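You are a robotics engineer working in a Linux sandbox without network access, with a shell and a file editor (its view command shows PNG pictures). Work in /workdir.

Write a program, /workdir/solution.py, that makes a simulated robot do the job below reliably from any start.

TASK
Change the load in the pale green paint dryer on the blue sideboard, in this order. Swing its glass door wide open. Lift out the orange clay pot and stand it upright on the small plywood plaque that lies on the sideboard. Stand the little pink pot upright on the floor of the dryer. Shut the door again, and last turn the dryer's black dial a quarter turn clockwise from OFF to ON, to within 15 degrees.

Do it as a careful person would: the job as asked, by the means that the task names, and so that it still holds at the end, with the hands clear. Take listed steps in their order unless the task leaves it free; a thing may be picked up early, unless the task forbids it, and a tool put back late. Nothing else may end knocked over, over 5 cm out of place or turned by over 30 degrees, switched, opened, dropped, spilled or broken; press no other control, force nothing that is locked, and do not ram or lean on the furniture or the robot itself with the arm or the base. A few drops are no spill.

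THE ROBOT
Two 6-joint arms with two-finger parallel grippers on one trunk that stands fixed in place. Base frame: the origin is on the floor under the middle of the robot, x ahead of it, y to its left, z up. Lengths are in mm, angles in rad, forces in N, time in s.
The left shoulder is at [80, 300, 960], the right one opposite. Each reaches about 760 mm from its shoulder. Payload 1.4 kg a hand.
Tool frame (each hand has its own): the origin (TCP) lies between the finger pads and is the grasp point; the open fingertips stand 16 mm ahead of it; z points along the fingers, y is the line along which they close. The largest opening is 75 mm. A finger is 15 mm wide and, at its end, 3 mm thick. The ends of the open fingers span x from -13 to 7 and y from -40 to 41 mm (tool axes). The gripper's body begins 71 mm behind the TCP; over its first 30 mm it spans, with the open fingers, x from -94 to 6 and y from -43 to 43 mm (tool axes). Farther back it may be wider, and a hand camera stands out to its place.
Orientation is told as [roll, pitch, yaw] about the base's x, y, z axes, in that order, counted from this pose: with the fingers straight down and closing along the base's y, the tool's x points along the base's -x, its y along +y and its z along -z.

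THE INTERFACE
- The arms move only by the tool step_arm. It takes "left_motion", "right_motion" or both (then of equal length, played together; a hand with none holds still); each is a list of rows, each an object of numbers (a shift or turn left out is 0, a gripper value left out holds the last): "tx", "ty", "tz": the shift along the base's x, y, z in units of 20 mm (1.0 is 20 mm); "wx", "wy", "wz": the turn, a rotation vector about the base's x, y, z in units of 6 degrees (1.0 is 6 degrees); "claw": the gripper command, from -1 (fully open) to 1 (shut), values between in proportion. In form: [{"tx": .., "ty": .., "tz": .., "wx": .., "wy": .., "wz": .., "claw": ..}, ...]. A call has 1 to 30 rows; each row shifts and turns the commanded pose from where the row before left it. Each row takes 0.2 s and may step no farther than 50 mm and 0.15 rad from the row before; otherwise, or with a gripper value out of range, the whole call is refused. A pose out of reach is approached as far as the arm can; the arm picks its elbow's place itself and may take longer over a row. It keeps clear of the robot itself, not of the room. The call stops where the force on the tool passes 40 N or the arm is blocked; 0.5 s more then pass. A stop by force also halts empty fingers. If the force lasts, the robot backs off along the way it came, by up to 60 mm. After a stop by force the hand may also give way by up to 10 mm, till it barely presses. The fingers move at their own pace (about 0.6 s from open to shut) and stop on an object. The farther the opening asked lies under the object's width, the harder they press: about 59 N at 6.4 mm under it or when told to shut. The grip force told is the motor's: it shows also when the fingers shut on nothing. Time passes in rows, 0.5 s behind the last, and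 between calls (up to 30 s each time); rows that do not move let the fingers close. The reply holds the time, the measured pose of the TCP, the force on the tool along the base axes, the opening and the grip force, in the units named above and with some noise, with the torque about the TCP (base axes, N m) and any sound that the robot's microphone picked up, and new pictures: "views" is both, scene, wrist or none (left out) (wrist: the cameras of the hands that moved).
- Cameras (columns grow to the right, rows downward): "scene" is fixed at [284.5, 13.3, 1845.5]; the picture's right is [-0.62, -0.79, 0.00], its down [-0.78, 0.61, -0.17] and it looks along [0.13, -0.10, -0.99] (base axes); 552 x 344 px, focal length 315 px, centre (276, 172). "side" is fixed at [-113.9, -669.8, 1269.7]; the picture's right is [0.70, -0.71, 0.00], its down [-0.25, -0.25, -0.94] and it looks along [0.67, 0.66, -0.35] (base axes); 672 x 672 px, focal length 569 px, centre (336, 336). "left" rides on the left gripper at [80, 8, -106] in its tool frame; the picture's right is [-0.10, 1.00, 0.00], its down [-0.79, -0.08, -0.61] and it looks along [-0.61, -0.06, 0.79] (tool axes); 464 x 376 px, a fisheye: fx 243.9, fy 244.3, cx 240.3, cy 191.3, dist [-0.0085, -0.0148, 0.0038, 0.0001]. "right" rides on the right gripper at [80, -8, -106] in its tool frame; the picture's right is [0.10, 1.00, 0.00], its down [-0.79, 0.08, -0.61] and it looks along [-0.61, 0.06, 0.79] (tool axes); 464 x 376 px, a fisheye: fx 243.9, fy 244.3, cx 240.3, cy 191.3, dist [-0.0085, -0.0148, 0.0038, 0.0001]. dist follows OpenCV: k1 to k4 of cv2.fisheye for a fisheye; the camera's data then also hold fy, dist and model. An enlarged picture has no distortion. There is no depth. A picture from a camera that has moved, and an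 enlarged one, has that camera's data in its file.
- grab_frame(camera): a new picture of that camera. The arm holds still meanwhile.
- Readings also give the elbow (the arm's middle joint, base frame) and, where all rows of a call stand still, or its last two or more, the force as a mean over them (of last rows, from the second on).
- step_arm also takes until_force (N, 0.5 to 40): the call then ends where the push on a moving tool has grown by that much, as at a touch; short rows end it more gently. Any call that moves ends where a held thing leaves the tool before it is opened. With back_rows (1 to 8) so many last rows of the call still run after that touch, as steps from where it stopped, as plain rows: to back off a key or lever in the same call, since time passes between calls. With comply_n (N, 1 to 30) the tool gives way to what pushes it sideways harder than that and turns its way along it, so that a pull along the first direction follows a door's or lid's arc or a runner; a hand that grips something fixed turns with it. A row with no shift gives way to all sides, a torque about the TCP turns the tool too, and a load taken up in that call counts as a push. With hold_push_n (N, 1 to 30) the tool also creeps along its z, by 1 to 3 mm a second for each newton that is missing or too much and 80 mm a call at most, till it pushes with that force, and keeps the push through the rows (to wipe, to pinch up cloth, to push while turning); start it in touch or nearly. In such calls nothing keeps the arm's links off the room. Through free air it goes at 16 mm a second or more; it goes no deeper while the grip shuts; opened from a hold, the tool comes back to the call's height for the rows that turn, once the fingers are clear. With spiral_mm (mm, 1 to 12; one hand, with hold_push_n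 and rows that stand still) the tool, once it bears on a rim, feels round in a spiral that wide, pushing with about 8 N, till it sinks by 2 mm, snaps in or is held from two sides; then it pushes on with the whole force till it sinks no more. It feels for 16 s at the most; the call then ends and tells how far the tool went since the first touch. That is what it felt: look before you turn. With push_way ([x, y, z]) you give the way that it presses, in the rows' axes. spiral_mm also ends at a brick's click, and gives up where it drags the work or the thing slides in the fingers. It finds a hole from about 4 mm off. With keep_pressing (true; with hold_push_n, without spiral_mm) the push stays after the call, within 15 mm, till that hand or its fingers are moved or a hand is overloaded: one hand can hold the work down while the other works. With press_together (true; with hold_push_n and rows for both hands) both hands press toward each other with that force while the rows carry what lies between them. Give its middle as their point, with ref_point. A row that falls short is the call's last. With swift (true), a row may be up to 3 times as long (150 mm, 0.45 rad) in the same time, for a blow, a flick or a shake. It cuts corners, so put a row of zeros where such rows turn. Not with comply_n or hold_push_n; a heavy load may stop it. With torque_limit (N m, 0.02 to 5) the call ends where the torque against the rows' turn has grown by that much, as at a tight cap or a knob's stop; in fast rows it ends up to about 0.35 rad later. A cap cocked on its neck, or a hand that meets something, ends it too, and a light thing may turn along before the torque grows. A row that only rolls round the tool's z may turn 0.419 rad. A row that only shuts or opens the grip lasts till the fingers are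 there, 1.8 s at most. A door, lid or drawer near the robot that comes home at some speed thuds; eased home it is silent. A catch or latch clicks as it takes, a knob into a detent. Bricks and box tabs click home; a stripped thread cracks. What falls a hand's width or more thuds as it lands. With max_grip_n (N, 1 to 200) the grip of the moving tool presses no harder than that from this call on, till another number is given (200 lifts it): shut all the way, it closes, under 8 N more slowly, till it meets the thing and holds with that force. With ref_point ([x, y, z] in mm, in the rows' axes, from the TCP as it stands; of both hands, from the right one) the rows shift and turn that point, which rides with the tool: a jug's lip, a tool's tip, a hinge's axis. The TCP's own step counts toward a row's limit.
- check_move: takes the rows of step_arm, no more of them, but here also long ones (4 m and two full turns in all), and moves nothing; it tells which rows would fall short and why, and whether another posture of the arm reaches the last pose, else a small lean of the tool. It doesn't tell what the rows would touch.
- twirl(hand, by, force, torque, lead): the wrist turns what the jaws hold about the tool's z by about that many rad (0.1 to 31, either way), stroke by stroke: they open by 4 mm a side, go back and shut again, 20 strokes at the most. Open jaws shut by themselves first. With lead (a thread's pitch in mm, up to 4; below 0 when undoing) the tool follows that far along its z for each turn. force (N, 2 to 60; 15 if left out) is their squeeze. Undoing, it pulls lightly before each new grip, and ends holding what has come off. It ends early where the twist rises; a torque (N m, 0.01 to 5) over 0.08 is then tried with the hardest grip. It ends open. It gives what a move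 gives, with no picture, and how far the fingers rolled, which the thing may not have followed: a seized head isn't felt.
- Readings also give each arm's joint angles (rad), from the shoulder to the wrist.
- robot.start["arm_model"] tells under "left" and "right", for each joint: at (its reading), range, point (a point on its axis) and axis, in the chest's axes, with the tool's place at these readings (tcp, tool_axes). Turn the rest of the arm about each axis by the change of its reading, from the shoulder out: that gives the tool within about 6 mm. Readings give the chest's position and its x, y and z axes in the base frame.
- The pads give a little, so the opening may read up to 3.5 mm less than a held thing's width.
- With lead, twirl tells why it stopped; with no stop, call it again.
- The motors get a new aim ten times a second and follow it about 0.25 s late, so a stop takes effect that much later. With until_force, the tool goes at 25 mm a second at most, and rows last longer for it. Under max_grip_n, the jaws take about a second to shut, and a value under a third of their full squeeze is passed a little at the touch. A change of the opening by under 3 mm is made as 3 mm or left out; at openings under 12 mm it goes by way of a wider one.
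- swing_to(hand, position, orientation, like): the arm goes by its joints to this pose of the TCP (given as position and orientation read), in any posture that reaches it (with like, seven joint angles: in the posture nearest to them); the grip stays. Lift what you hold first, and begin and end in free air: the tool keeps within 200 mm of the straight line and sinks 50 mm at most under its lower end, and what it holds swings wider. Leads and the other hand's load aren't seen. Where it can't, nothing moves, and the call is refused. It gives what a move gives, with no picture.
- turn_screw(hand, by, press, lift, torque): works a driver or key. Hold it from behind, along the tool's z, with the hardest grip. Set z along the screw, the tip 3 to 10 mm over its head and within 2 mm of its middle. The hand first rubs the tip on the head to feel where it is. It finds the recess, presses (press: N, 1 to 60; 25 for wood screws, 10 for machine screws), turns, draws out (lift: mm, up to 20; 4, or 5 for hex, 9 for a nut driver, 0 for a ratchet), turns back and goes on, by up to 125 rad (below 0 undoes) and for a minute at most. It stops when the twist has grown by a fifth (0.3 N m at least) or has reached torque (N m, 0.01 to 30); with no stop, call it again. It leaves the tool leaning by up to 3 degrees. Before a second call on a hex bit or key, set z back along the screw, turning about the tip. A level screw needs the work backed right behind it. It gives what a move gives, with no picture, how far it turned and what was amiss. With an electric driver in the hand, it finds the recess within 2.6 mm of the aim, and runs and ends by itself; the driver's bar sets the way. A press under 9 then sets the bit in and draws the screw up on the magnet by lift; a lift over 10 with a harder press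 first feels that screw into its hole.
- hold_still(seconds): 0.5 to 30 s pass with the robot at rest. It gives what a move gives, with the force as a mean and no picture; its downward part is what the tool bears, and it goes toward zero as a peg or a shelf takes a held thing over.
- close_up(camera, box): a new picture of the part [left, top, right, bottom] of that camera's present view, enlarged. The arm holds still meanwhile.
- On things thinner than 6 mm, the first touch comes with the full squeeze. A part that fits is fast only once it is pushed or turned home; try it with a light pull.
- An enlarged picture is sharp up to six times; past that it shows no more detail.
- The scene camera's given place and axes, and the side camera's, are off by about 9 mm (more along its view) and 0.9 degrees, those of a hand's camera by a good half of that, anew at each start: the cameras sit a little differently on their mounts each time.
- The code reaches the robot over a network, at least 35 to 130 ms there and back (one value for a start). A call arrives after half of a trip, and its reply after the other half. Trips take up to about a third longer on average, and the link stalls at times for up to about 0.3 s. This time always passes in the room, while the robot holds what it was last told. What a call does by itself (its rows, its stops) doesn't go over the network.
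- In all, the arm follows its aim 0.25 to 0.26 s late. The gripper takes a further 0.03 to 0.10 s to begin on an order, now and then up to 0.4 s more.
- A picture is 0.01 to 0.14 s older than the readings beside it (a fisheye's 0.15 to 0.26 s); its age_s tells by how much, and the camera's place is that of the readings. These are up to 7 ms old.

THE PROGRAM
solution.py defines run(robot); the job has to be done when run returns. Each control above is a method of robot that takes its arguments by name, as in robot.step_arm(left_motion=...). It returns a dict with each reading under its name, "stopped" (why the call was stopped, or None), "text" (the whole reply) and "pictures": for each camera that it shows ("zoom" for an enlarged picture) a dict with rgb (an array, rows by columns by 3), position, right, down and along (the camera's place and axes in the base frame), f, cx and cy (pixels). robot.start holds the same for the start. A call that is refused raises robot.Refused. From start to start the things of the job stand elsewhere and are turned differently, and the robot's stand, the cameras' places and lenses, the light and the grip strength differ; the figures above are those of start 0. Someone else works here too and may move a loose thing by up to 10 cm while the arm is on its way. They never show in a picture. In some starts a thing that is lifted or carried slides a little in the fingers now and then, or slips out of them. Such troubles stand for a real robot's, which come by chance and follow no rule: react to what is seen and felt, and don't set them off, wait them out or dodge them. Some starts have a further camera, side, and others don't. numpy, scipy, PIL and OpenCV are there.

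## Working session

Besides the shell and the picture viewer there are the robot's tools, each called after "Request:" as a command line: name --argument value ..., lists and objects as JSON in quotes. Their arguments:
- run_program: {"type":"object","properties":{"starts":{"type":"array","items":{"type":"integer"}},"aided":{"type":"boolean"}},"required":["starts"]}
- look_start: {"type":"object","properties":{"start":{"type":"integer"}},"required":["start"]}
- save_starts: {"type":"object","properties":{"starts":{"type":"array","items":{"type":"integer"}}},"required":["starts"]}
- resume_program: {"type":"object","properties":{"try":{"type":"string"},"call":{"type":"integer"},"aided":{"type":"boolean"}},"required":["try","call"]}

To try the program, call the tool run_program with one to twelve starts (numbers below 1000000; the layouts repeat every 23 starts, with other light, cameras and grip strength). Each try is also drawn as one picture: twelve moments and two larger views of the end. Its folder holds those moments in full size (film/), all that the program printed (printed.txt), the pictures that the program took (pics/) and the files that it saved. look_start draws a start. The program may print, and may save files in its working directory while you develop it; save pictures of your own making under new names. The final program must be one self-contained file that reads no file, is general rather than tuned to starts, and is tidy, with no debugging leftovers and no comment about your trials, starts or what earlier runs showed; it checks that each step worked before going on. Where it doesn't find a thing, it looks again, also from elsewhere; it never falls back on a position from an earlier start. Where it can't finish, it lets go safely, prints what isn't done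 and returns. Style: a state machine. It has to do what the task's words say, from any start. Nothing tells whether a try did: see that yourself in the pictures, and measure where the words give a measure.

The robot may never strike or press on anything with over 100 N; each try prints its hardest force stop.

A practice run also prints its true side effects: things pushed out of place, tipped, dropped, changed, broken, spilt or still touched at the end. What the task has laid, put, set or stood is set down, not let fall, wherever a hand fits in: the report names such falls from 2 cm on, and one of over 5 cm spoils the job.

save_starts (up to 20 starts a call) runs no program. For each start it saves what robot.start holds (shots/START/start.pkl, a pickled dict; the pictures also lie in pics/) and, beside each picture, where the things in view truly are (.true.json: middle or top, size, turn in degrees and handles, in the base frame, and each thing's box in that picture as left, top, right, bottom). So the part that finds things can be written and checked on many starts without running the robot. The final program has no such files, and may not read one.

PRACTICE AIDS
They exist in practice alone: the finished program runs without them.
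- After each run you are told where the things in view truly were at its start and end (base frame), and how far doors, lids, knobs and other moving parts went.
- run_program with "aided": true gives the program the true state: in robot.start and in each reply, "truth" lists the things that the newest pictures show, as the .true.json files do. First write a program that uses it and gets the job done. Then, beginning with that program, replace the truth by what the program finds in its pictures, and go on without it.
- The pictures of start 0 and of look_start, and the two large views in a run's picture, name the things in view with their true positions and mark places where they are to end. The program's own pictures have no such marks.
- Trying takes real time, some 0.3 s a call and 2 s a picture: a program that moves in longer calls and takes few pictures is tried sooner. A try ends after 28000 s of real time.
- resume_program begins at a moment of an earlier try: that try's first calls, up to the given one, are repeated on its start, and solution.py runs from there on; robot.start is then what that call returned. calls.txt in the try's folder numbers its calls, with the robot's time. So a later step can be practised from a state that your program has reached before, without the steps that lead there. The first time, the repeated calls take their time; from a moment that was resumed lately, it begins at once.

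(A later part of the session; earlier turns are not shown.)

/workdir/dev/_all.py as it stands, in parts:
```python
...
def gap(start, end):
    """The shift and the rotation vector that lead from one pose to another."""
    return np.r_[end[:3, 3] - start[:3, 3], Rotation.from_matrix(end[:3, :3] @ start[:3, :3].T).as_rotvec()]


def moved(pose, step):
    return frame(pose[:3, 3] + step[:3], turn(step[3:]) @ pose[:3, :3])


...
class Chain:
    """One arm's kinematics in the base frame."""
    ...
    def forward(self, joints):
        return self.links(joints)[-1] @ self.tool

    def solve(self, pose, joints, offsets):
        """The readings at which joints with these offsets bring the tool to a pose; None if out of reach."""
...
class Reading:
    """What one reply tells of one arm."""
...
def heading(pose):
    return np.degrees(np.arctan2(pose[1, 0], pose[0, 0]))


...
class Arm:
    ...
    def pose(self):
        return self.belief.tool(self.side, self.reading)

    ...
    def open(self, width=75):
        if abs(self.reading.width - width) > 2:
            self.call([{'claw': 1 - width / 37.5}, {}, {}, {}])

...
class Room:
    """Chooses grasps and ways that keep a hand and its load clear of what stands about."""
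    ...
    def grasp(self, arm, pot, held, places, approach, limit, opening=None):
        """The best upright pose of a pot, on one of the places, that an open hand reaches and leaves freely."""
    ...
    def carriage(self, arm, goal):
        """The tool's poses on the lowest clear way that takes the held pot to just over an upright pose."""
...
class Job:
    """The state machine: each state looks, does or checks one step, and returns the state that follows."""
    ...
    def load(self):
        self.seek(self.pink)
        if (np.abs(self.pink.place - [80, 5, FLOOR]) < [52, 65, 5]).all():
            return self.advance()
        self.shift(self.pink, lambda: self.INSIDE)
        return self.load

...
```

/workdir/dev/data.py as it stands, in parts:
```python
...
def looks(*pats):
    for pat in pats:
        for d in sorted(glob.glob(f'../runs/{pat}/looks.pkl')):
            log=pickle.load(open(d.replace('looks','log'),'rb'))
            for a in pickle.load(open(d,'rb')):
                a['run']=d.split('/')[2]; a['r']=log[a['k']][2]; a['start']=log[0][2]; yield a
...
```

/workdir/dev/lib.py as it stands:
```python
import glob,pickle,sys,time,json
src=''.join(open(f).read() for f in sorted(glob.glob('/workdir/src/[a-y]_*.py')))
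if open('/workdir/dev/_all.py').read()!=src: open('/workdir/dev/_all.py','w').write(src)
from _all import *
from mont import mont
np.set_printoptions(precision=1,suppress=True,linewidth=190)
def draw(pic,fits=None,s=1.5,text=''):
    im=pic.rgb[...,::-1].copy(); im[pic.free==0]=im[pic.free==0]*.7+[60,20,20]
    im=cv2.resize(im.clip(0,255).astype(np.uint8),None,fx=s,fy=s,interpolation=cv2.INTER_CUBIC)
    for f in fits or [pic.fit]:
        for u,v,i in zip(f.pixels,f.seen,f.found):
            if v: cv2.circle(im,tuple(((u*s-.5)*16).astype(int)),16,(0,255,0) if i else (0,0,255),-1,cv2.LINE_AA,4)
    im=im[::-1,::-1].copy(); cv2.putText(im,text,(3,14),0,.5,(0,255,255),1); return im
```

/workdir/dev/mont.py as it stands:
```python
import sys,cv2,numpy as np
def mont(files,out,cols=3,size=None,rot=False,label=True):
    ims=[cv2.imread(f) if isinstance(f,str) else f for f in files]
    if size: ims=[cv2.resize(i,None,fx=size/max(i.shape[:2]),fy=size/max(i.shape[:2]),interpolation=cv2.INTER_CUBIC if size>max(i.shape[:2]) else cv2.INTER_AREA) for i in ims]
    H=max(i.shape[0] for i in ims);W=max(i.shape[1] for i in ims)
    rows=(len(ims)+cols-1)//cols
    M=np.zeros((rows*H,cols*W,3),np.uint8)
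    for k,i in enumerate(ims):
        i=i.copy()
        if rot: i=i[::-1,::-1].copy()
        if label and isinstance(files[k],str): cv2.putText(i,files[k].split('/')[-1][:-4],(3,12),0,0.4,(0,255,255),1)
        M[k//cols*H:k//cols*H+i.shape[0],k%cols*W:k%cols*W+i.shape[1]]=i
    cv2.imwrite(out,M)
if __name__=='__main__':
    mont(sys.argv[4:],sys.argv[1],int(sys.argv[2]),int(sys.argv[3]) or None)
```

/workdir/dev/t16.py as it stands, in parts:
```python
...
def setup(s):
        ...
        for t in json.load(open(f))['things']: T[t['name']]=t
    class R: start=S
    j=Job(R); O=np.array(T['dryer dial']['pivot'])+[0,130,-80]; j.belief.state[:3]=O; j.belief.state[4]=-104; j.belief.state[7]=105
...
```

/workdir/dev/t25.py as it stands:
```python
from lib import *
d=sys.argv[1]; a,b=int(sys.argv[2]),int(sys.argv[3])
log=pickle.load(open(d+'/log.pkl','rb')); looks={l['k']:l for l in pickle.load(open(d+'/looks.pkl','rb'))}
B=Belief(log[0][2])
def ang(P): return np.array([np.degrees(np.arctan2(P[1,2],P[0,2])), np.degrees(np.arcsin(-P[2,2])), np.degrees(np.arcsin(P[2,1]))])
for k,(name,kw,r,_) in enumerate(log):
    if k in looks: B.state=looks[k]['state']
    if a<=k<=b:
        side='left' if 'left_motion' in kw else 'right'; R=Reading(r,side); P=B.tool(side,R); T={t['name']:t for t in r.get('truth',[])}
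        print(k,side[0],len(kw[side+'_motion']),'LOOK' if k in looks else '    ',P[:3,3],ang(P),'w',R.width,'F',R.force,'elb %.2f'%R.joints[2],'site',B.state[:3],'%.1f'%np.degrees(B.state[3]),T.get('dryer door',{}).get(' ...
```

```bash
cd /workdir/dev; cat > t26.py <<'EOF'
from lib import *
np.set_printoptions(precision=3)
d=sys.argv[1]
log=pickle.load(open(d+'/log.pkl','rb')); c=Chain(log[0][2],'left'); cmd=Reading(log[0][2],'left').pose
for k,(name,kw,r,_) in enumerate(log):
    if 'left_motion' not in kw: continue
    js=[]
    for row in kw['left_motion']:
        cmd=moved(cmd,np.r_[[20*row.get(a,0) for a in('tx','ty','tz')],np.radians([6*row.get(a,0) for a in('wx','wy','wz')])])
        js.append(cmd)
    R=Reading(r,'left')
    if k in map(int,sys.argv[2:]):
        c.range[2,0]=.25
        q=c.solve(cmd,R.joints,0)
        print(k,'t',r['time_s'],'joints',R.joints,'cmd joints',q,'\n   gap',gap(cmd,R.pose),'model',gap(c.forward(R.joints),R.pose))
        print('   ',[l for l in r['text'].split('\n') if any(w in l for w in('stop','reach','short','longer','slow'))], [k for k in r if 'reach' in k])
EOF
python t26.py ../runs/019_start6 32 33 34 35 36 37 48 50 51 52 53 55; python t25.py ../runs/019_start0 44 59;  python t25.py ../runs/019_start4 47 61
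```

```text
32 t 73.1 joints [ 0.482  1.023  1.285 -0.393  2.044  0.129] cmd joints [ 0.481  1.038  1.275 -0.391  2.042  0.124] 
   gap [-0.702 -1.004  6.236 -0.009 -0.008 -0.001] model [ 0.175 -0.442  0.213 -0.002 -0.001 -0.003]
    [] []
33 t 75.3 joints [ 0.482  1.026  1.281 -0.393  2.042  0.127] cmd joints [ 0.481  1.038  1.275 -0.391  2.042  0.124] 
   gap [-0.202 -1.004  5.736 -0.007 -0.007 -0.   ] model [ 0.123  0.099  0.016 -0.     0.     0.   ]
    [] []
34 t 79.9 joints [0.431 1.477 0.422 0.112 1.995 0.117] cmd joints [0.422 1.439 0.464 0.011 1.986 0.105] 
   gap [-12.076  -0.053 -27.647   0.032   0.086   0.003] model [ 0.082  0.337  0.043  0.    -0.001 -0.001]
    [] []
35 t 81.5 joints [0.435 1.473 0.379 0.084 2.005 0.113] cmd joints [0.422 1.438 0.465 0.011 1.986 0.105] 
   gap [-3.376 -5.353  0.353  0.007  0.016  0.007] model [ 0.257  0.315  0.507 -0.    -0.001 -0.001]
    ['left hand out of reach, approached as far as the arm can: row 1 (row 1: the arm is stretched; short by 0.0 mm and 0.07 rad)'] ['left hand out of reach, approached as far as the arm can']
36 t 85.5 joints [ 0.527  0.817  1.482 -0.262  2.086  0.155] cmd joints [ 0.531  0.79   1.536 -0.399  2.089  0.144] 
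   gap [ -4.039   3.867 -18.743   0.043   0.094   0.004] model [ 0.14  -0.219  0.69  -0.001 -0.001  0.   ]
    [] []
37 t 86.3 joints [ 0.527  0.817  1.471 -0.262  2.086  0.155] cmd joints [ 0.531  0.79   1.536 -0.399  2.089  0.144] 
   gap [ -1.439   2.767 -14.143   0.037   0.085   0.004] model [ 0.318  0.091  0.858 -0.002 -0.001  0.   ]
    [] []
48 t 107.7 joints [ 0.412  1.223  0.831 -0.07   1.868  0.079] cmd joints [ 0.405  1.195  0.956 -0.245  1.851  0.079] 
   gap [-1.141 -1.069  0.75   0.037  0.069  0.008] model [ 0.186  0.581 -0.383  0.     0.001 -0.001]
    [] []
50 t 109.7 joints [ 0.414  1.216  0.848 -0.096  1.862  0.082] cmd joints [ 0.413  1.165  0.974 -0.26   1.851  0.088] 
   gap [ -0.463   1.292 -12.209   0.044   0.08    0.007] model [-0.045 -0.224  0.273 -0.001  0.     0.   ]
    [] []
51 t 111.3 joints [0.405 1.496 0.374 0.241 1.861 0.093] cmd joints [ 0.392  1.361  0.588 -0.058  1.84   0.088] 
   gap [-23.889   2.824 -57.241   0.088   0.199   0.005] model [ 0.16  -0.383  0.873 -0.001 -0.001 -0.003]
    ['left hand out of reach, approached as far as the arm can: row 3 (row 3: the arm is stretched; short by 3.0 mm and 0.0 rad)', 'stops so far: 1, the hardest at 40 N', 'stopped in row 4 (left hand): the force on the tool passed its limit at 40 N (the readings are from after the stop); the commanded pose is now the measured one'] ['left hand out of reach, approached as far as the arm can']
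52 t 112.7 joints [0.405 1.459 0.384 0.208 1.857 0.093] cmd joints [ 0.392  1.361  0.588 -0.058  1.84   0.088] 
   gap [-16.189  -0.876 -30.041   0.064   0.144   0.003] model [ 0.099 -0.057  0.634  0.    -0.001 -0.001]
    ['stops so far: 1, the hardest at 40 N'] []
53 t 119.3 joints [ 0.482  0.702  1.58  -0.41   1.934  0.113] cmd joints [ 0.467  0.728  1.565 -0.599  1.913  0.091] 
   gap [-21.144   2.326 -30.591   0.063   0.158   0.01 ] model [ 0.012 -0.473  0.507 -0.001 -0.    -0.   ]
    ['stops so far: 1, the hardest at 40 N'] []
55 t 121.5 joints [ 0.482  0.702  1.58  -0.41   1.934  0.113] cmd joints [ 0.467  0.728  1.565 -0.599  1.913  0.091] 
   gap [-21.244   2.426 -30.791   0.063   0.158   0.01 ] model [-0.088 -0.373  0.307 -0.001 -0.    -0.   ]
    ['stops so far: 1, the hardest at 40 N'] []
44 r 1 LOOK [-28.5 -11.5 100.6] [ 5.7 27.2 -0. ] w 74.9 F [-5.1 -4.3  0.4] elb 1.42 site [632.2   4.8 800.1] 0.5 [634.0, 111.0, 900.0] [752.0, 42.0, 848.0] (np.int64(166), np.int64(212))
45 r 22      [-315.3 -302.7  281.4] [-0.7 34.7 -0.2] w 74.9 F [ 0.1  0.8 -1.7] elb 2.12 site [632.2   4.8 800.1] 0.5 [634.0, 111.0, 900.0] [752.0, 42.0, 848.0] 
46 l 30      [-26.3  19.4 105.8] [ 9.4 20.  -0.1] w 69.9 F [-7.6  5.2  0.6] elb 1.43 site [632.2   4.8 800.1] 0.5 [634.0, 111.0, 900.0] [752.0, 42.0, 848.0] 
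47 l 1      [-26.2  19.7 106. ] [ 9.5 19.9 -0.1] w 69.9 F [-5.3  3.5  0.3] elb 1.43 site [632.2   4.8 800.1] 0.5 [634.0, 111.0, 900.0] [752.0, 42.0, 848.0] 
48 l 1 LOOK [-27.2  17.5 107.1] [ 9.3 19.8 -0.2] w 69.9 F [-4.4  3.2  0.8] elb 1.43 site [632.4   4.9 800.2] 0.5 [634.0, 111.0, 900.0] [752.0, 42.0, 848.0] (np.int64(173), np.int64(215))
49 l 10      [37.7 29.9 63.9] [ 9.5 20.2 -0.3] w 69.9 F [-6.6  5.  -0.4] elb 1.11 site [632.4   4.9 800.2] 0.5 [634.0, 111.0, 900.0] [752.0, 42.0, 848.0] 
50 l 1 LOOK [37.3 29.7 62.9] [ 9.6 20.2 -0.3] w 69.9 F [-7.4  3.2  0. ] elb 1.11 site [632.5   4.8 800.1] 0.5 [634.0, 111.0, 900.0] [752.0, 42.0, 848.0] (np.int64(70), np.int64(133))
51 l 4      [67.5 35.1 63.4] [ 9.4 19.9 -0.1] w 69.9 F [-8.4  4.7  1.1] elb 0.88 site [632.5   4.8 800.1] 0.5 [634.0, 111.0, 900.0] [752.0, 42.0, 848.0] 
52 l 1 LOOK [68.2 35.8 63.3] [ 9.4 20.  -0.1] w 69.9 F [-8.   4.3  1.1] elb 0.88 site [632.1   5.2 799.8] 0.6 [634.0, 111.0, 900.0] [752.0, 42.0, 848.0] (np.int64(53), np.int64(82))
53 l 4      [91.4 39.2 60.2] [ 9.2 19.9  0.3] w 69.9 F [-8.4  3.7  1.3] elb 0.61 site [632.1   5.2 799.8] 0.6 [634.0, 111.0, 900.0] [752.0, 42.0, 848.0] 
54 l 2      [92.2 38.3 63.2] [ 9.2 19.9 -0.1] w 69.9 F [-10.4   4.8   1.9] elb 0.59 site [632.1   5.2 799.8] 0.6 [634.0, 111.0, 900.0] [752.0, 42.0, 848.0] 
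55 l 5      [92.6 38.2 63.6] [ 9.3 20.  -0.1] w 60.4 F [ 5.  -3.8  1.4] elb 0.56 site [632.1   5.2 799.8] 0.6 [634.0, 111.0, 900.0] [752.0, 43.0, 848.0] 
56 l 18      [20.5  3.6 64. ] [ 9.6 19.5  0. ] w 60.0 F [ 6.9 -4.  -0.8] elb 1.11 site [632.1   5.2 799.8] 0.6 [634.0, 111.0, 900.0] [684.0, 11.0, 848.0] 
57 l 4      [21.   4.6 63.2] [ 9.8 19.6  0.1] w 74.9 F [-0.5  0.2  0.2] elb 1.11 site [632.1   5.2 799.8] 0.6 [634.0, 111.0, 900.0] [685.0, 11.0, 848.0] 
58 l 17      [-96.5 -14.1 104.5] [ 9.6 20.   0.3] w 74.9 F [ 4.  -2.8 -1.6] elb 1.59 site [632.1   5.2 799.8] 0.6 [634.0, 111.0, 900.0] [685.0, 11.0, 848.0] 
59 l 1 LOOK [-95.5 -12.7 104.3] [ 9.7 20.   0.3] w 74.9 F [ 3.9 -2.2 -1.7] elb 1.59 site [632.1   5.1 799.8] 0.6 [634.0, 111.0, 900.0] [685.0, 11.0, 848.0] (np.int64(223), np.int64(264))
47 l 1 LOOK [-20.5  -0.8 112.8] [-16.4  17.3   0.4] w 72.0 F [-4.2  1.6  1.7] elb 1.60 site [629.2  -0.8 799. ] 0.0 [636.0, 112.0, 900.0] [752.0, -34.0, 848.0] (np.int64(189), np.int64(213))
48 l 1 LOOK [-20.3  -0.9 112.9] [-16.4  17.3   0.4] w 72.0 F [-4.6  1.3  0.4] elb 1.60 site [629.1  -0.7 799. ] 0.0 [636.0, 112.0, 900.0] [752.0, -34.0, 848.0] (np.int64(191), np.int64(209))
49 l 10      [ 42.6 -15.4  69.1] [-16.5  16.7   0.1] w 72.0 F [-5.4  3.7  1.2] elb 1.21 site [629.1  -0.7 799. ] 0.0 [636.0, 112.0, 900.0] [752.0, -34.0, 848.0] 
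50 l 1 LOOK [ 42.7 -14.8  68.6] [-16.3  16.8   0.1] w 72.0 F [-6.2  2.8  1.4] elb 1.21 site [629.   -0.5 799. ] 0.0 [636.0, 112.0, 900.0] [752.0, -34.0, 848.0] (np.int64(107), np.int64(143))
51 l 5      [ 73.4 -24.4  68.1] [-16.2  16.7  -0.1] w 72.0 F [-8.2  4.   1.6] elb 0.92 site [629.   -0.5 799. ] 0.0 [636.0, 112.0, 900.0] [752.0, -34.0, 848.0] 
52 l 1 LOOK [ 73.4 -24.   68. ] [-16.1  16.9  -0. ] w 72.0 F [-8.7  3.7  0. ] elb 0.92 site [628.8  -0.1 799.2] 0.0 [636.0, 112.0, 900.0] [752.0, -34.0, 848.0] (np.int64(103), np.int64(125))
53 l 4      [ 93.6 -32.1  65.9] [-16.1  17.2   0.1] w 72.0 F [-13.5   6.7   1.8] elb 0.59 site [628.8  -0.1 799.2] 0.0 [636.0, 112.0, 900.0] [752.0, -34.0, 848.0] 
54 l 2      [ 95.1 -32.3  69.4] [-16.3  16.9   0.2] w 72.0 F [-8.9  3.6  0.8] elb 0.56 site [628.8  -0.1 799.2] 0.0 [636.0, 112.0, 900.0] [752.0, -34.0, 848.0] 
55 l 2      [ 94.6 -32.8  63.7] [-16.5  17.1  -0.1] w 72.0 F [-0.4 -0.4 -0.6] elb 0.57 site [628.8  -0.1 799.2] 0.0 [636.0, 112.0, 900.0] [752.0, -34.0, 848.0] 
56 l 2      [ 94.4 -30.4  62.8] [-16.2  17.7   0.3] w 72.0 F [10.8 -5.7 -2.6] elb 0.56 site [628.8  -0.1 799.2] 0.0 [636.0, 112.0, 900.0] [752.0, -34.0, 848.0] 
57 l 5      [ 94.4 -30.5  65.3] [-16.2  17.6   0.2] w 62.4 F [ 3.  -1.5  0.1] elb 0.57 site [628.8  -0.1 799.2] 0.0 [636.0, 112.0, 900.0] [753.0, -33.0, 848.0] 
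58 l 19      [18.8  9.  64.5] [-16.4  17.6   0.3] w 62.4 F [ 5.1 -3.4 -1.4] elb 1.45 site [628.8  -0.1 799.2] 0.0 [636.0, 112.0, 900.0] [680.0, 6.0, 848.0] 
59 l 4      [18.5  9.4 64.6] [-16.4  17.6   0.3] w 74.9 F [ 3.4 -1.9 -2. ] elb 1.45 site [628.8  -0.1 799.2] 0.0 [636.0, 112.0, 900.0] [680.0, 5.0, 848.0] 
60 l 17      [-98.9  44.  111.9] [-16.8  16.8   0.2] w 74.9 F [ 3.  -1.5 -1.7] elb 2.09 site [628.8  -0.1 799.2] 0.0 [636.0, 112.0, 900.0] [680.0, 5.0, 848.0] 
61 l 1 LOOK [-98.1  43.6 112.4] [-16.8  16.7   0.1] w 74.9 F [ 3.5 -0.9 -1.9] elb 2.09 site [628.8  -0.2 799.2] 0.0 [636.0, 112.0, 900.0] [680.0, 5.0, 848.0] (np.int64(218), np.int64(264))
```

```bash
cd /workdir; grep -v miss runs/019_start1/notes.txt | sed -n '/\[5[4-9]/,/\[76/p' | cut -c1-180; cat runs/01[489]_*/notes.txt | grep ' look ' | awk '{f=$5; s=$6; n++; if (f<30 || f<0.5*s) {b++; print}} END {print n,b}' | cut -c1-140 | tail -40
```

```text
[54 137s] MOVED orange pot [116. -48.  20.] [38.  3. 20.] hand [-96.3  57.  113.9]
[54 137s] look left 173 223 [-96.3  57.  113.9] w 73.7 F [ 2.5 -0.1 -2.4] door 104.3 103.7
[54 137s]    sight orange pot [38.6  3.  19.7] true [38.  3. 20.] err [ 0.6  0.  -0.3]
[54 137s] == unload
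[54 137s] take right orange pot [38.6  3.  19.7] 110/y10/p30/h28/r0/a4/s-0
[57 150s] look right 170 221 [-38.8 -12.8 104.1] w 75.1 F [-5.2 -5.5  0.3] door 104.3 104.1
[57 150s]    sight orange pot [38.7  3.7 19.8] true [38.  3. 20.] err [ 0.7  0.7 -0.2]
[59 154s] look right 127 168 [-5.5 -6.  60.3] w 75.1 F [-4.9 -3.9  0.9] door 104.2 104.1
[59 154s]    sight orange pot [39.1  3.9 19.5] true [38.  3. 20.] err [ 1.1  0.9 -0.5]
[62 159s] close 63.5
[66 164s] look right 101 128 [39.2  1.1 58.4] w 63.5 F [-0.9 -1.1 -2.2] door 104.2 104.1
[66 164s]    held [22.6  0.1 14.1] at [40.1  1.1 31.8] lean [-3.3 -0.4] true [38.  1. 31.] 1
[66 164s] TROUBLE there is no clear way for the orange pot
[66 164s] == recover
[67 165s] look right 108 129 [39.3  1.2 58.6] w 63.5 F [ 0.  -0.7 -1.6] door 104.2 104.1
[67 165s]    held [23.3  0.  14.2] at [39.7  1.2 31.3] lean [-1.3 -0.1] true [38.  1. 31.] 1
[69 168s] look right 100 133 [-7.2 -9.8 47.2] w 63.5 F [ 4.9  3.2 -1.3] door 104.2 104.1
[69 168s]    held [23.5 -0.1 15.2] at [ -7.3 -10.3  19.3] lean [0.9 0.9] true [ -7. -10.  19.] 1
[71 172s] look right 101 132 [-56.3 -21.2  36. ] w 63.5 F [ 3.6  3.3 -1.9] door 104.3 104.1
[71 172s]    held [23.1  0.4 15.9] at [-55.7 -20.6   8. ] lean [1.3 1.2] true [-57. -21.   8.] 1
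[71 172s] let_go [-55.7 -20.6   8. ] [ 3.6  3.3 -1.9]
[76 180s] look right 215 275 [-118.1  -63.4   87.5] w 75.1 F [ 3.1  3.3 -1.2] door 104.2 104.1
[62 133s] look right 22 40 [  23.  -263.8   40. ] w 62.1 F [-5.9 -2.   0. ] door 105.7 105.1
[82 169s] look right 23 47 [  90.1 -230.    31.6] w 45.1 F [ 8.   0.8 -1.2] door 105.6 105.0
[37 83s] look left 24 96 [ 37.4 -15.   69.4] w 68.7 F [-4.6  1.5  2.4] door 104.8 110.0
[42 100s] look right 125 299 [-200.   -91.1  148.5] w 75.1 F [-2.6 -2.6 -1.1] door 104.8 110.0
[45 109s] look left 114 279 [-119.8    8.3  108.8] w 74.8 F [-0.8 -0.8  1.3] door 104.8 110.0
[48 122s] look right 145 342 [-199.2  -92.1  149.3] w 75.1 F [-3.3 -2.9 -1. ] door 104.8 110.0
[51 131s] look left 122 277 [-120.8    9.5  109.9] w 74.8 F [0.1 0.6 2. ] door 104.8 110.0
[54 143s] look right 124 297 [-198.6  -90.9  147.8] w 75.1 F [-3.7 -4.4 -0.8] door 104.8 110.0
[57 153s] look left 123 279 [-121.6    8.3  108.8] w 74.8 F [0.2 0.3 1.4] door 104.8 110.0
[59 129s] look left 37 152 [44.2  5.6 68.5] w 71.6 F [-1.1 -0.1  1.5] door 104.6 104.2
[62 138s] look left 137 303 [-121.8   10.6  114.2] w 74.8 F [-3.1  2.1  0.1] door 104.6 104.2
[65 146s] look left 78 219 [-14.3  10.7 119.6] w 65.7 F [-4.1  1.6  0.5] door 104.6 104.2
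[67 149s] look left 52 142 [46.3  2.9 71. ] w 65.7 F [-6.8  2.   1. ] door 104.6 104.2
[70 159s] look left 133 293 [-118.    10.8  116.8] w 74.8 F [-4.8  2.  -0.3] door 104.6 104.2
[73 166s] look left 83 224 [-15.3  10.1 124.3] w 65.7 F [-1.   0.5  0.5] door 104.6 104.2
[78 173s] look left 50 156 [50.1  1.  81.5] w 65.7 F [-4.8  2.2  0.6] door 104.6 104.2
[81 182s] look left 142 320 [-117.3    7.7  144.2] w 74.8 F [ 0.6 -0.9 -3. ] door 104.6 104.2
2077 17
```

```bash
cd /workdir/dev; python t25.py ../runs/019_start1 59 71;  sed -n '/\[60 /,/\[67 /p' ../runs/019_start1/notes.txt | cut -c1-180; cat > t27.py <<'EOF'
from lib import *
d=sys.argv[1]; k=int(sys.argv[2])
log=pickle.load(open(d+'/log.pkl','rb')); L={l['k']:l for l in pickle.load(open(d+'/looks.pkl','rb'))}[k]
class R: start=log[0][2]; Refused=KeyError
j=Job(R); j.belief.state[:len(L['state'])]=L['state']; arm=j.arms[L['side']]; arm.reading=Reading(log[k][2],arm.side); O=L['O']; T=L['T']
j.pink.place=np.r_[(T['painted mini pot']['centre']-O)[:2],0]; j.plaque.place=np.r_[(T['spare plaque']['centre']-O)[:2],6]
arm.pot=j.clay; arm.held=L['held']; 
if len(sys.argv)>3: arm.held=moved(arm.held,np.array([0,0,0,0,np.radians(float(sys.argv[3])),0]))
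P=arm.pose@arm.held; j.clay.place=P[:3,3]; print(P[:3,3],np.degrees(P[:2,2]))
put=j.room.grasp(arm,j.clay,arm.held,[j.plaque.place],Room.LEVEL,1300); print(put.cost,heading(put.pose),heading(P))
r=arm.reaches
def reaches(w): 
    o=r(w); print('reach',o,len(w), [i for i in range(1,len(w)) if not r(w[:i+1])][:1]); return o
arm.reaches=reaches
try: way=j.room.carriage(arm,put.pose); print([(w@arm.held)[:3,3] for w in way])
except Trouble as t: print(t)
EOF
sed -i 's/class R: start=S/class R: start=S; Refused=KeyError/' t16.py; python t27.py ../runs/019_start1 66;  python t27.py ../runs/019_start1 66 3;  python t27.py ../runs/019_start1 66 -3
```

```text
59 r 1 LOOK [-5.5 -6.  60.3] [10.3 30.1 -0.1] w 75.1 F [-4.9 -3.9  0.9] elb 1.09 site [588.2  97.7 798.2] -0.1 [584.0, 211.0, 900.0] [628.0, 103.0, 848.0] (np.int64(127), np.int64(168))
60 r 7      [39.1  5.9 50.5] [10.3 29.7  0.2] w 75.1 F [-8.1 -5.7  0.6] elb 0.59 site [588.2  97.7 798.2] -0.1 [584.0, 211.0, 900.0] [628.0, 103.0, 848.0] 
61 r 2      [39.3  4.5 48.1] [10.6 30.   0.1] w 75.1 F [ 3.8  3.6 -0.7] elb 0.61 site [588.2  97.7 798.2] -0.1 [584.0, 211.0, 900.0] [628.0, 103.0, 848.0] 
62 r 5      [38.5  3.7 50.7] [10.4 30.4 -0.2] w 63.5 F [-5.5 -3.1 -0.4] elb 0.59 site [588.2  97.7 798.2] -0.1 [584.0, 211.0, 900.0] [627.0, 103.0, 851.0] 
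63 r 3      [37.3  0.8 48.9] [10.  31.1 -0.7] w 63.5 F [ 3.6  2.8 -1.3] elb 0.59 site [588.2  97.7 798.2] -0.1 [584.0, 211.0, 900.0] [626.0, 100.0, 849.0] 
64 r 4      [36.5 -0.  50.3] [ 9.9 31.4 -0.8] w 63.5 F [ 6.9  6.1 -2.6] elb 0.59 site [588.2  97.7 798.2] -0.1 [584.0, 211.0, 900.0] [625.0, 99.0, 850.0] 
65 r 3      [37.2  3.9 59.2] [10.3 30.3 -0.2] w 63.5 F [ 0.5  0.  -1.5] elb 0.59 site [588.2  97.7 798.2] -0.1 [584.0, 211.0, 900.0] [628.0, 101.0, 859.0] 
66 r 1 LOOK [39.2  1.1 58.4] [ 9.9 30.4 -0.4] w 63.5 F [-0.9 -1.1 -2.2] elb 0.59 site [587.9  97.2 798. ] -0.1 [584.0, 211.0, 900.0] [628.0, 101.0, 859.0] (np.int64(101), np.int64(128))
67 r 1 LOOK [39.3  1.2 58.6] [10.  30.4 -0.3] w 63.5 F [ 0.  -0.7 -1.6] elb 0.59 site [587.8  97.  798. ] -0.1 [584.0, 211.0, 900.0] [628.0, 101.0, 859.0] (np.int64(108), np.int64(129))
68 r 6      [ -6.  -11.7  48.2] [20.3 33.2 -0.7] w 63.5 F [ 8.4  8.2 -2.6] elb 1.15 site [587.8  97.  798. ] -0.1 [584.0, 211.0, 900.0] [583.0, 90.0, 848.0] 
69 r 1 LOOK [-7.2 -9.8 47.2] [20.4 33.3 -0.7] w 63.5 F [ 4.9  3.2 -1.3] elb 1.15 site [587.8  97.  798.1] -0.1 [584.0, 211.0, 900.0] [583.0, 90.0, 848.0] (np.int64(100), np.int64(133))
70 r 9      [-57.2 -21.3  35.5] [33.7 32.9 -0.2] w 63.5 F [ 3.   3.6 -2.1] elb 1.56 site [587.8  97.  798.1] -0.1 [584.0, 211.0, 900.0] [533.0, 79.0, 837.0] 
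71 r 1 LOOK [-56.3 -21.2  36. ] [33.4 32.8 -0.5] w 63.5 F [ 3.6  3.3 -1.9] elb 1.56 site [587.9  97.1 798.4] -0.1 [584.0, 211.0, 900.0] [533.0, 79.0, 837.0] (np.int64(101), np.int64(132))
[60 156s]       miss [ 0.1 -2.  -2.8]
[61 157s]       miss [-0.1 -0.7 -0.4]
[62 159s] close 63.5
[63 161s]       miss [1.  2.8 7.9]
[64 162s]       miss [1.8 3.6 6.5]
[65 163s]       miss [ 1.3 -0.2 -2.5]
[66 164s] look right 101 128 [39.2  1.1 58.4] w 63.5 F [-0.9 -1.1 -2.2] door 104.2 104.1
[66 164s]    held [22.6  0.1 14.1] at [40.1  1.1 31.8] lean [-3.3 -0.4] true [38.  1. 31.] 1
[66 164s] TROUBLE there is no clear way for the orange pot
[66 164s] == recover
[67 165s] look right 108 129 [39.3  1.2 58.6] w 63.5 F [ 0.  -0.7 -1.6] door 104.2 104.1
[40.   1.2 27.2] [-0.1  0.2]
2.479243755340576 -7.706436284822902 10.024637998092485
reach True 54 []
[array([40. ,  1.2, 26. ]), array([28.2,  1.2, 29. ]), array([16.4,  1.2, 33. ]), array([ 4.6,  1.2, 33. ]), array([-7.2,  1.2, 33. ]), array([-19. ,   1.2,  33. ]), array([-30.8,   1.2,  33. ]), array([-42.6,   1.2,  12. ]), array([-54.4,   1.2,  12. ]), array([-66.2,   1.2,  12. ]), array([-78. ,   1.2,  12. ]), array([-78. , -10.8,  12. ]), array([-78. , -22.7,  12. ]), array([-78. , -34.6,  12. ]), array([-78. , -46.6,  12. ]), array([-78. , -58.5,  12. ]), array([-78. , -70.4,  12. ]), array([-78. , -82.3,  12. ]), array([-78. , -94.3,  12. ]), array([ -78. , -106.2,   12. ]), array([ -78. , -118.1,   12. ]), array([ -78., -130.,   12.]), array([ -78., -142.,   12.]), array([ -78. , -153.9,   12. ]), array([ -78. , -165.8,   12. ]), array([ -78. , -177.8,   12. ]), array([ -78. , -189.7,   12. ]), array([ -78. , -201.6,   12. ]), array([ -78. , -213.5,   12. ]), array([ -78. , -225.5,   12. ]), array([ -78. , -237.4,   12. ]), array([ -78.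 , -249.3,   12. ]), array([ -78. , -261.2,   12. ]), array([ -78. , -273.2,   12. ]), array([ -78. , -285.1,   12. ]), array([ -78., -297.,   12.]), array([ -78. , -308.9,   12. ]), array([ -78. , -320.9,   12. ]), array([ -78. , -332.8,   12. ]), array([ -78. , -344.7,   12. ]), array([ -78. , -356.7,   12. ]), array([ -78. , -368.6,   12. ]), array([ -78. , -380.5,   12. ]), array([ -78. , -392.4,   18. ]), array([ -78. , -404.4,   18. ]), array([ -78. , -416.3,   18. ]), array([ -78. , -428.2,   18. ]), array([ -78. , -440.1,   18. ]), array([ -78. , -452.1,   18. ]), array([ -78., -464.,   18.]), array([ -68.8, -464. ,   18. ]), array([ -59.5, -464. ,   18. ]), array([ -50.2, -464. ,   18. ]), array([ -41., -464.,   18.])]
[40.   1.2 27.2] [2.9 0.7]
2.048673391342163 -7.706436284822902 10.003481583425696
reach True 54 []
[array([40. ,  1.2, 29. ]), array([28.2,  1.2, 33. ]), array([16.4,  1.2, 33. ]), array([ 4.6,  1.2, 33. ]), array([-7.2,  1.2, 33. ]), array([-19. ,   1.2,  33. ]), array([-30.8,   1.2,  33. ]), array([-42.6,   1.2,  12. ]), array([-54.4,   1.2,  12. ]), array([-66.2,   1.2,  12. ]), array([-78. ,   1.2,  12. ]), array([-78. , -10.8,  12. ]), array([-78. , -22.7,  12. ]), array([-78. , -34.6,  12. ]), array([-78. , -46.6,  12. ]), array([-78. , -58.5,  12. ]), array([-78. , -70.4,  12. ]), array([-78. , -82.3,  12. ]), array([-78. , -94.3,  12. ]), array([ -78. , -106.2,   12. ]), array([ -78. , -118.1,   12. ]), array([ -78., -130.,   12.]), array([ -78., -142.,   12.]), array([ -78. , -153.9,   12. ]), array([ -78. , -165.8,   12. ]), array([ -78. , -177.8,   12. ]), array([ -78. , -189.7,   12. ]), array([ -78. , -201.6,   12. ]), array([ -78. , -213.5,   12. ]), array([ -78. , -225.5,   12. ]), array([ -78. , -237.4,   12. ]), array([ -78. , -249.3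,   12. ]), array([ -78. , -261.2,   12. ]), array([ -78. , -273.2,   12. ]), array([ -78. , -285.1,   12. ]), array([ -78., -297.,   12.]), array([ -78. , -308.9,   12. ]), array([ -78. , -320.9,   12. ]), array([ -78. , -332.8,   12. ]), array([ -78. , -344.7,   12. ]), array([ -78. , -356.7,   12. ]), array([ -78. , -368.6,   12. ]), array([ -78. , -380.5,   12. ]), array([ -78. , -392.4,   18. ]), array([ -78. , -404.4,   18. ]), array([ -78. , -416.3,   18. ]), array([ -78. , -428.2,   18. ]), array([ -78. , -440.1,   18. ]), array([ -78. , -452.1,   18. ]), array([ -78., -464.,   18.]), array([ -68.8, -464. ,   18. ]), array([ -59.5, -464. ,   18. ]), array([ -50.2, -464. ,   18. ]), array([ -41., -464.,   18.])]
[40.   1.2 27.2] [-3.  -0.3]
3.056990623474121 -7.706436284822902 10.04540766074019
reach False 54 [1]
reach False 52 [1]
reach False 49 [1]
there is no clear way for the orange pot
```

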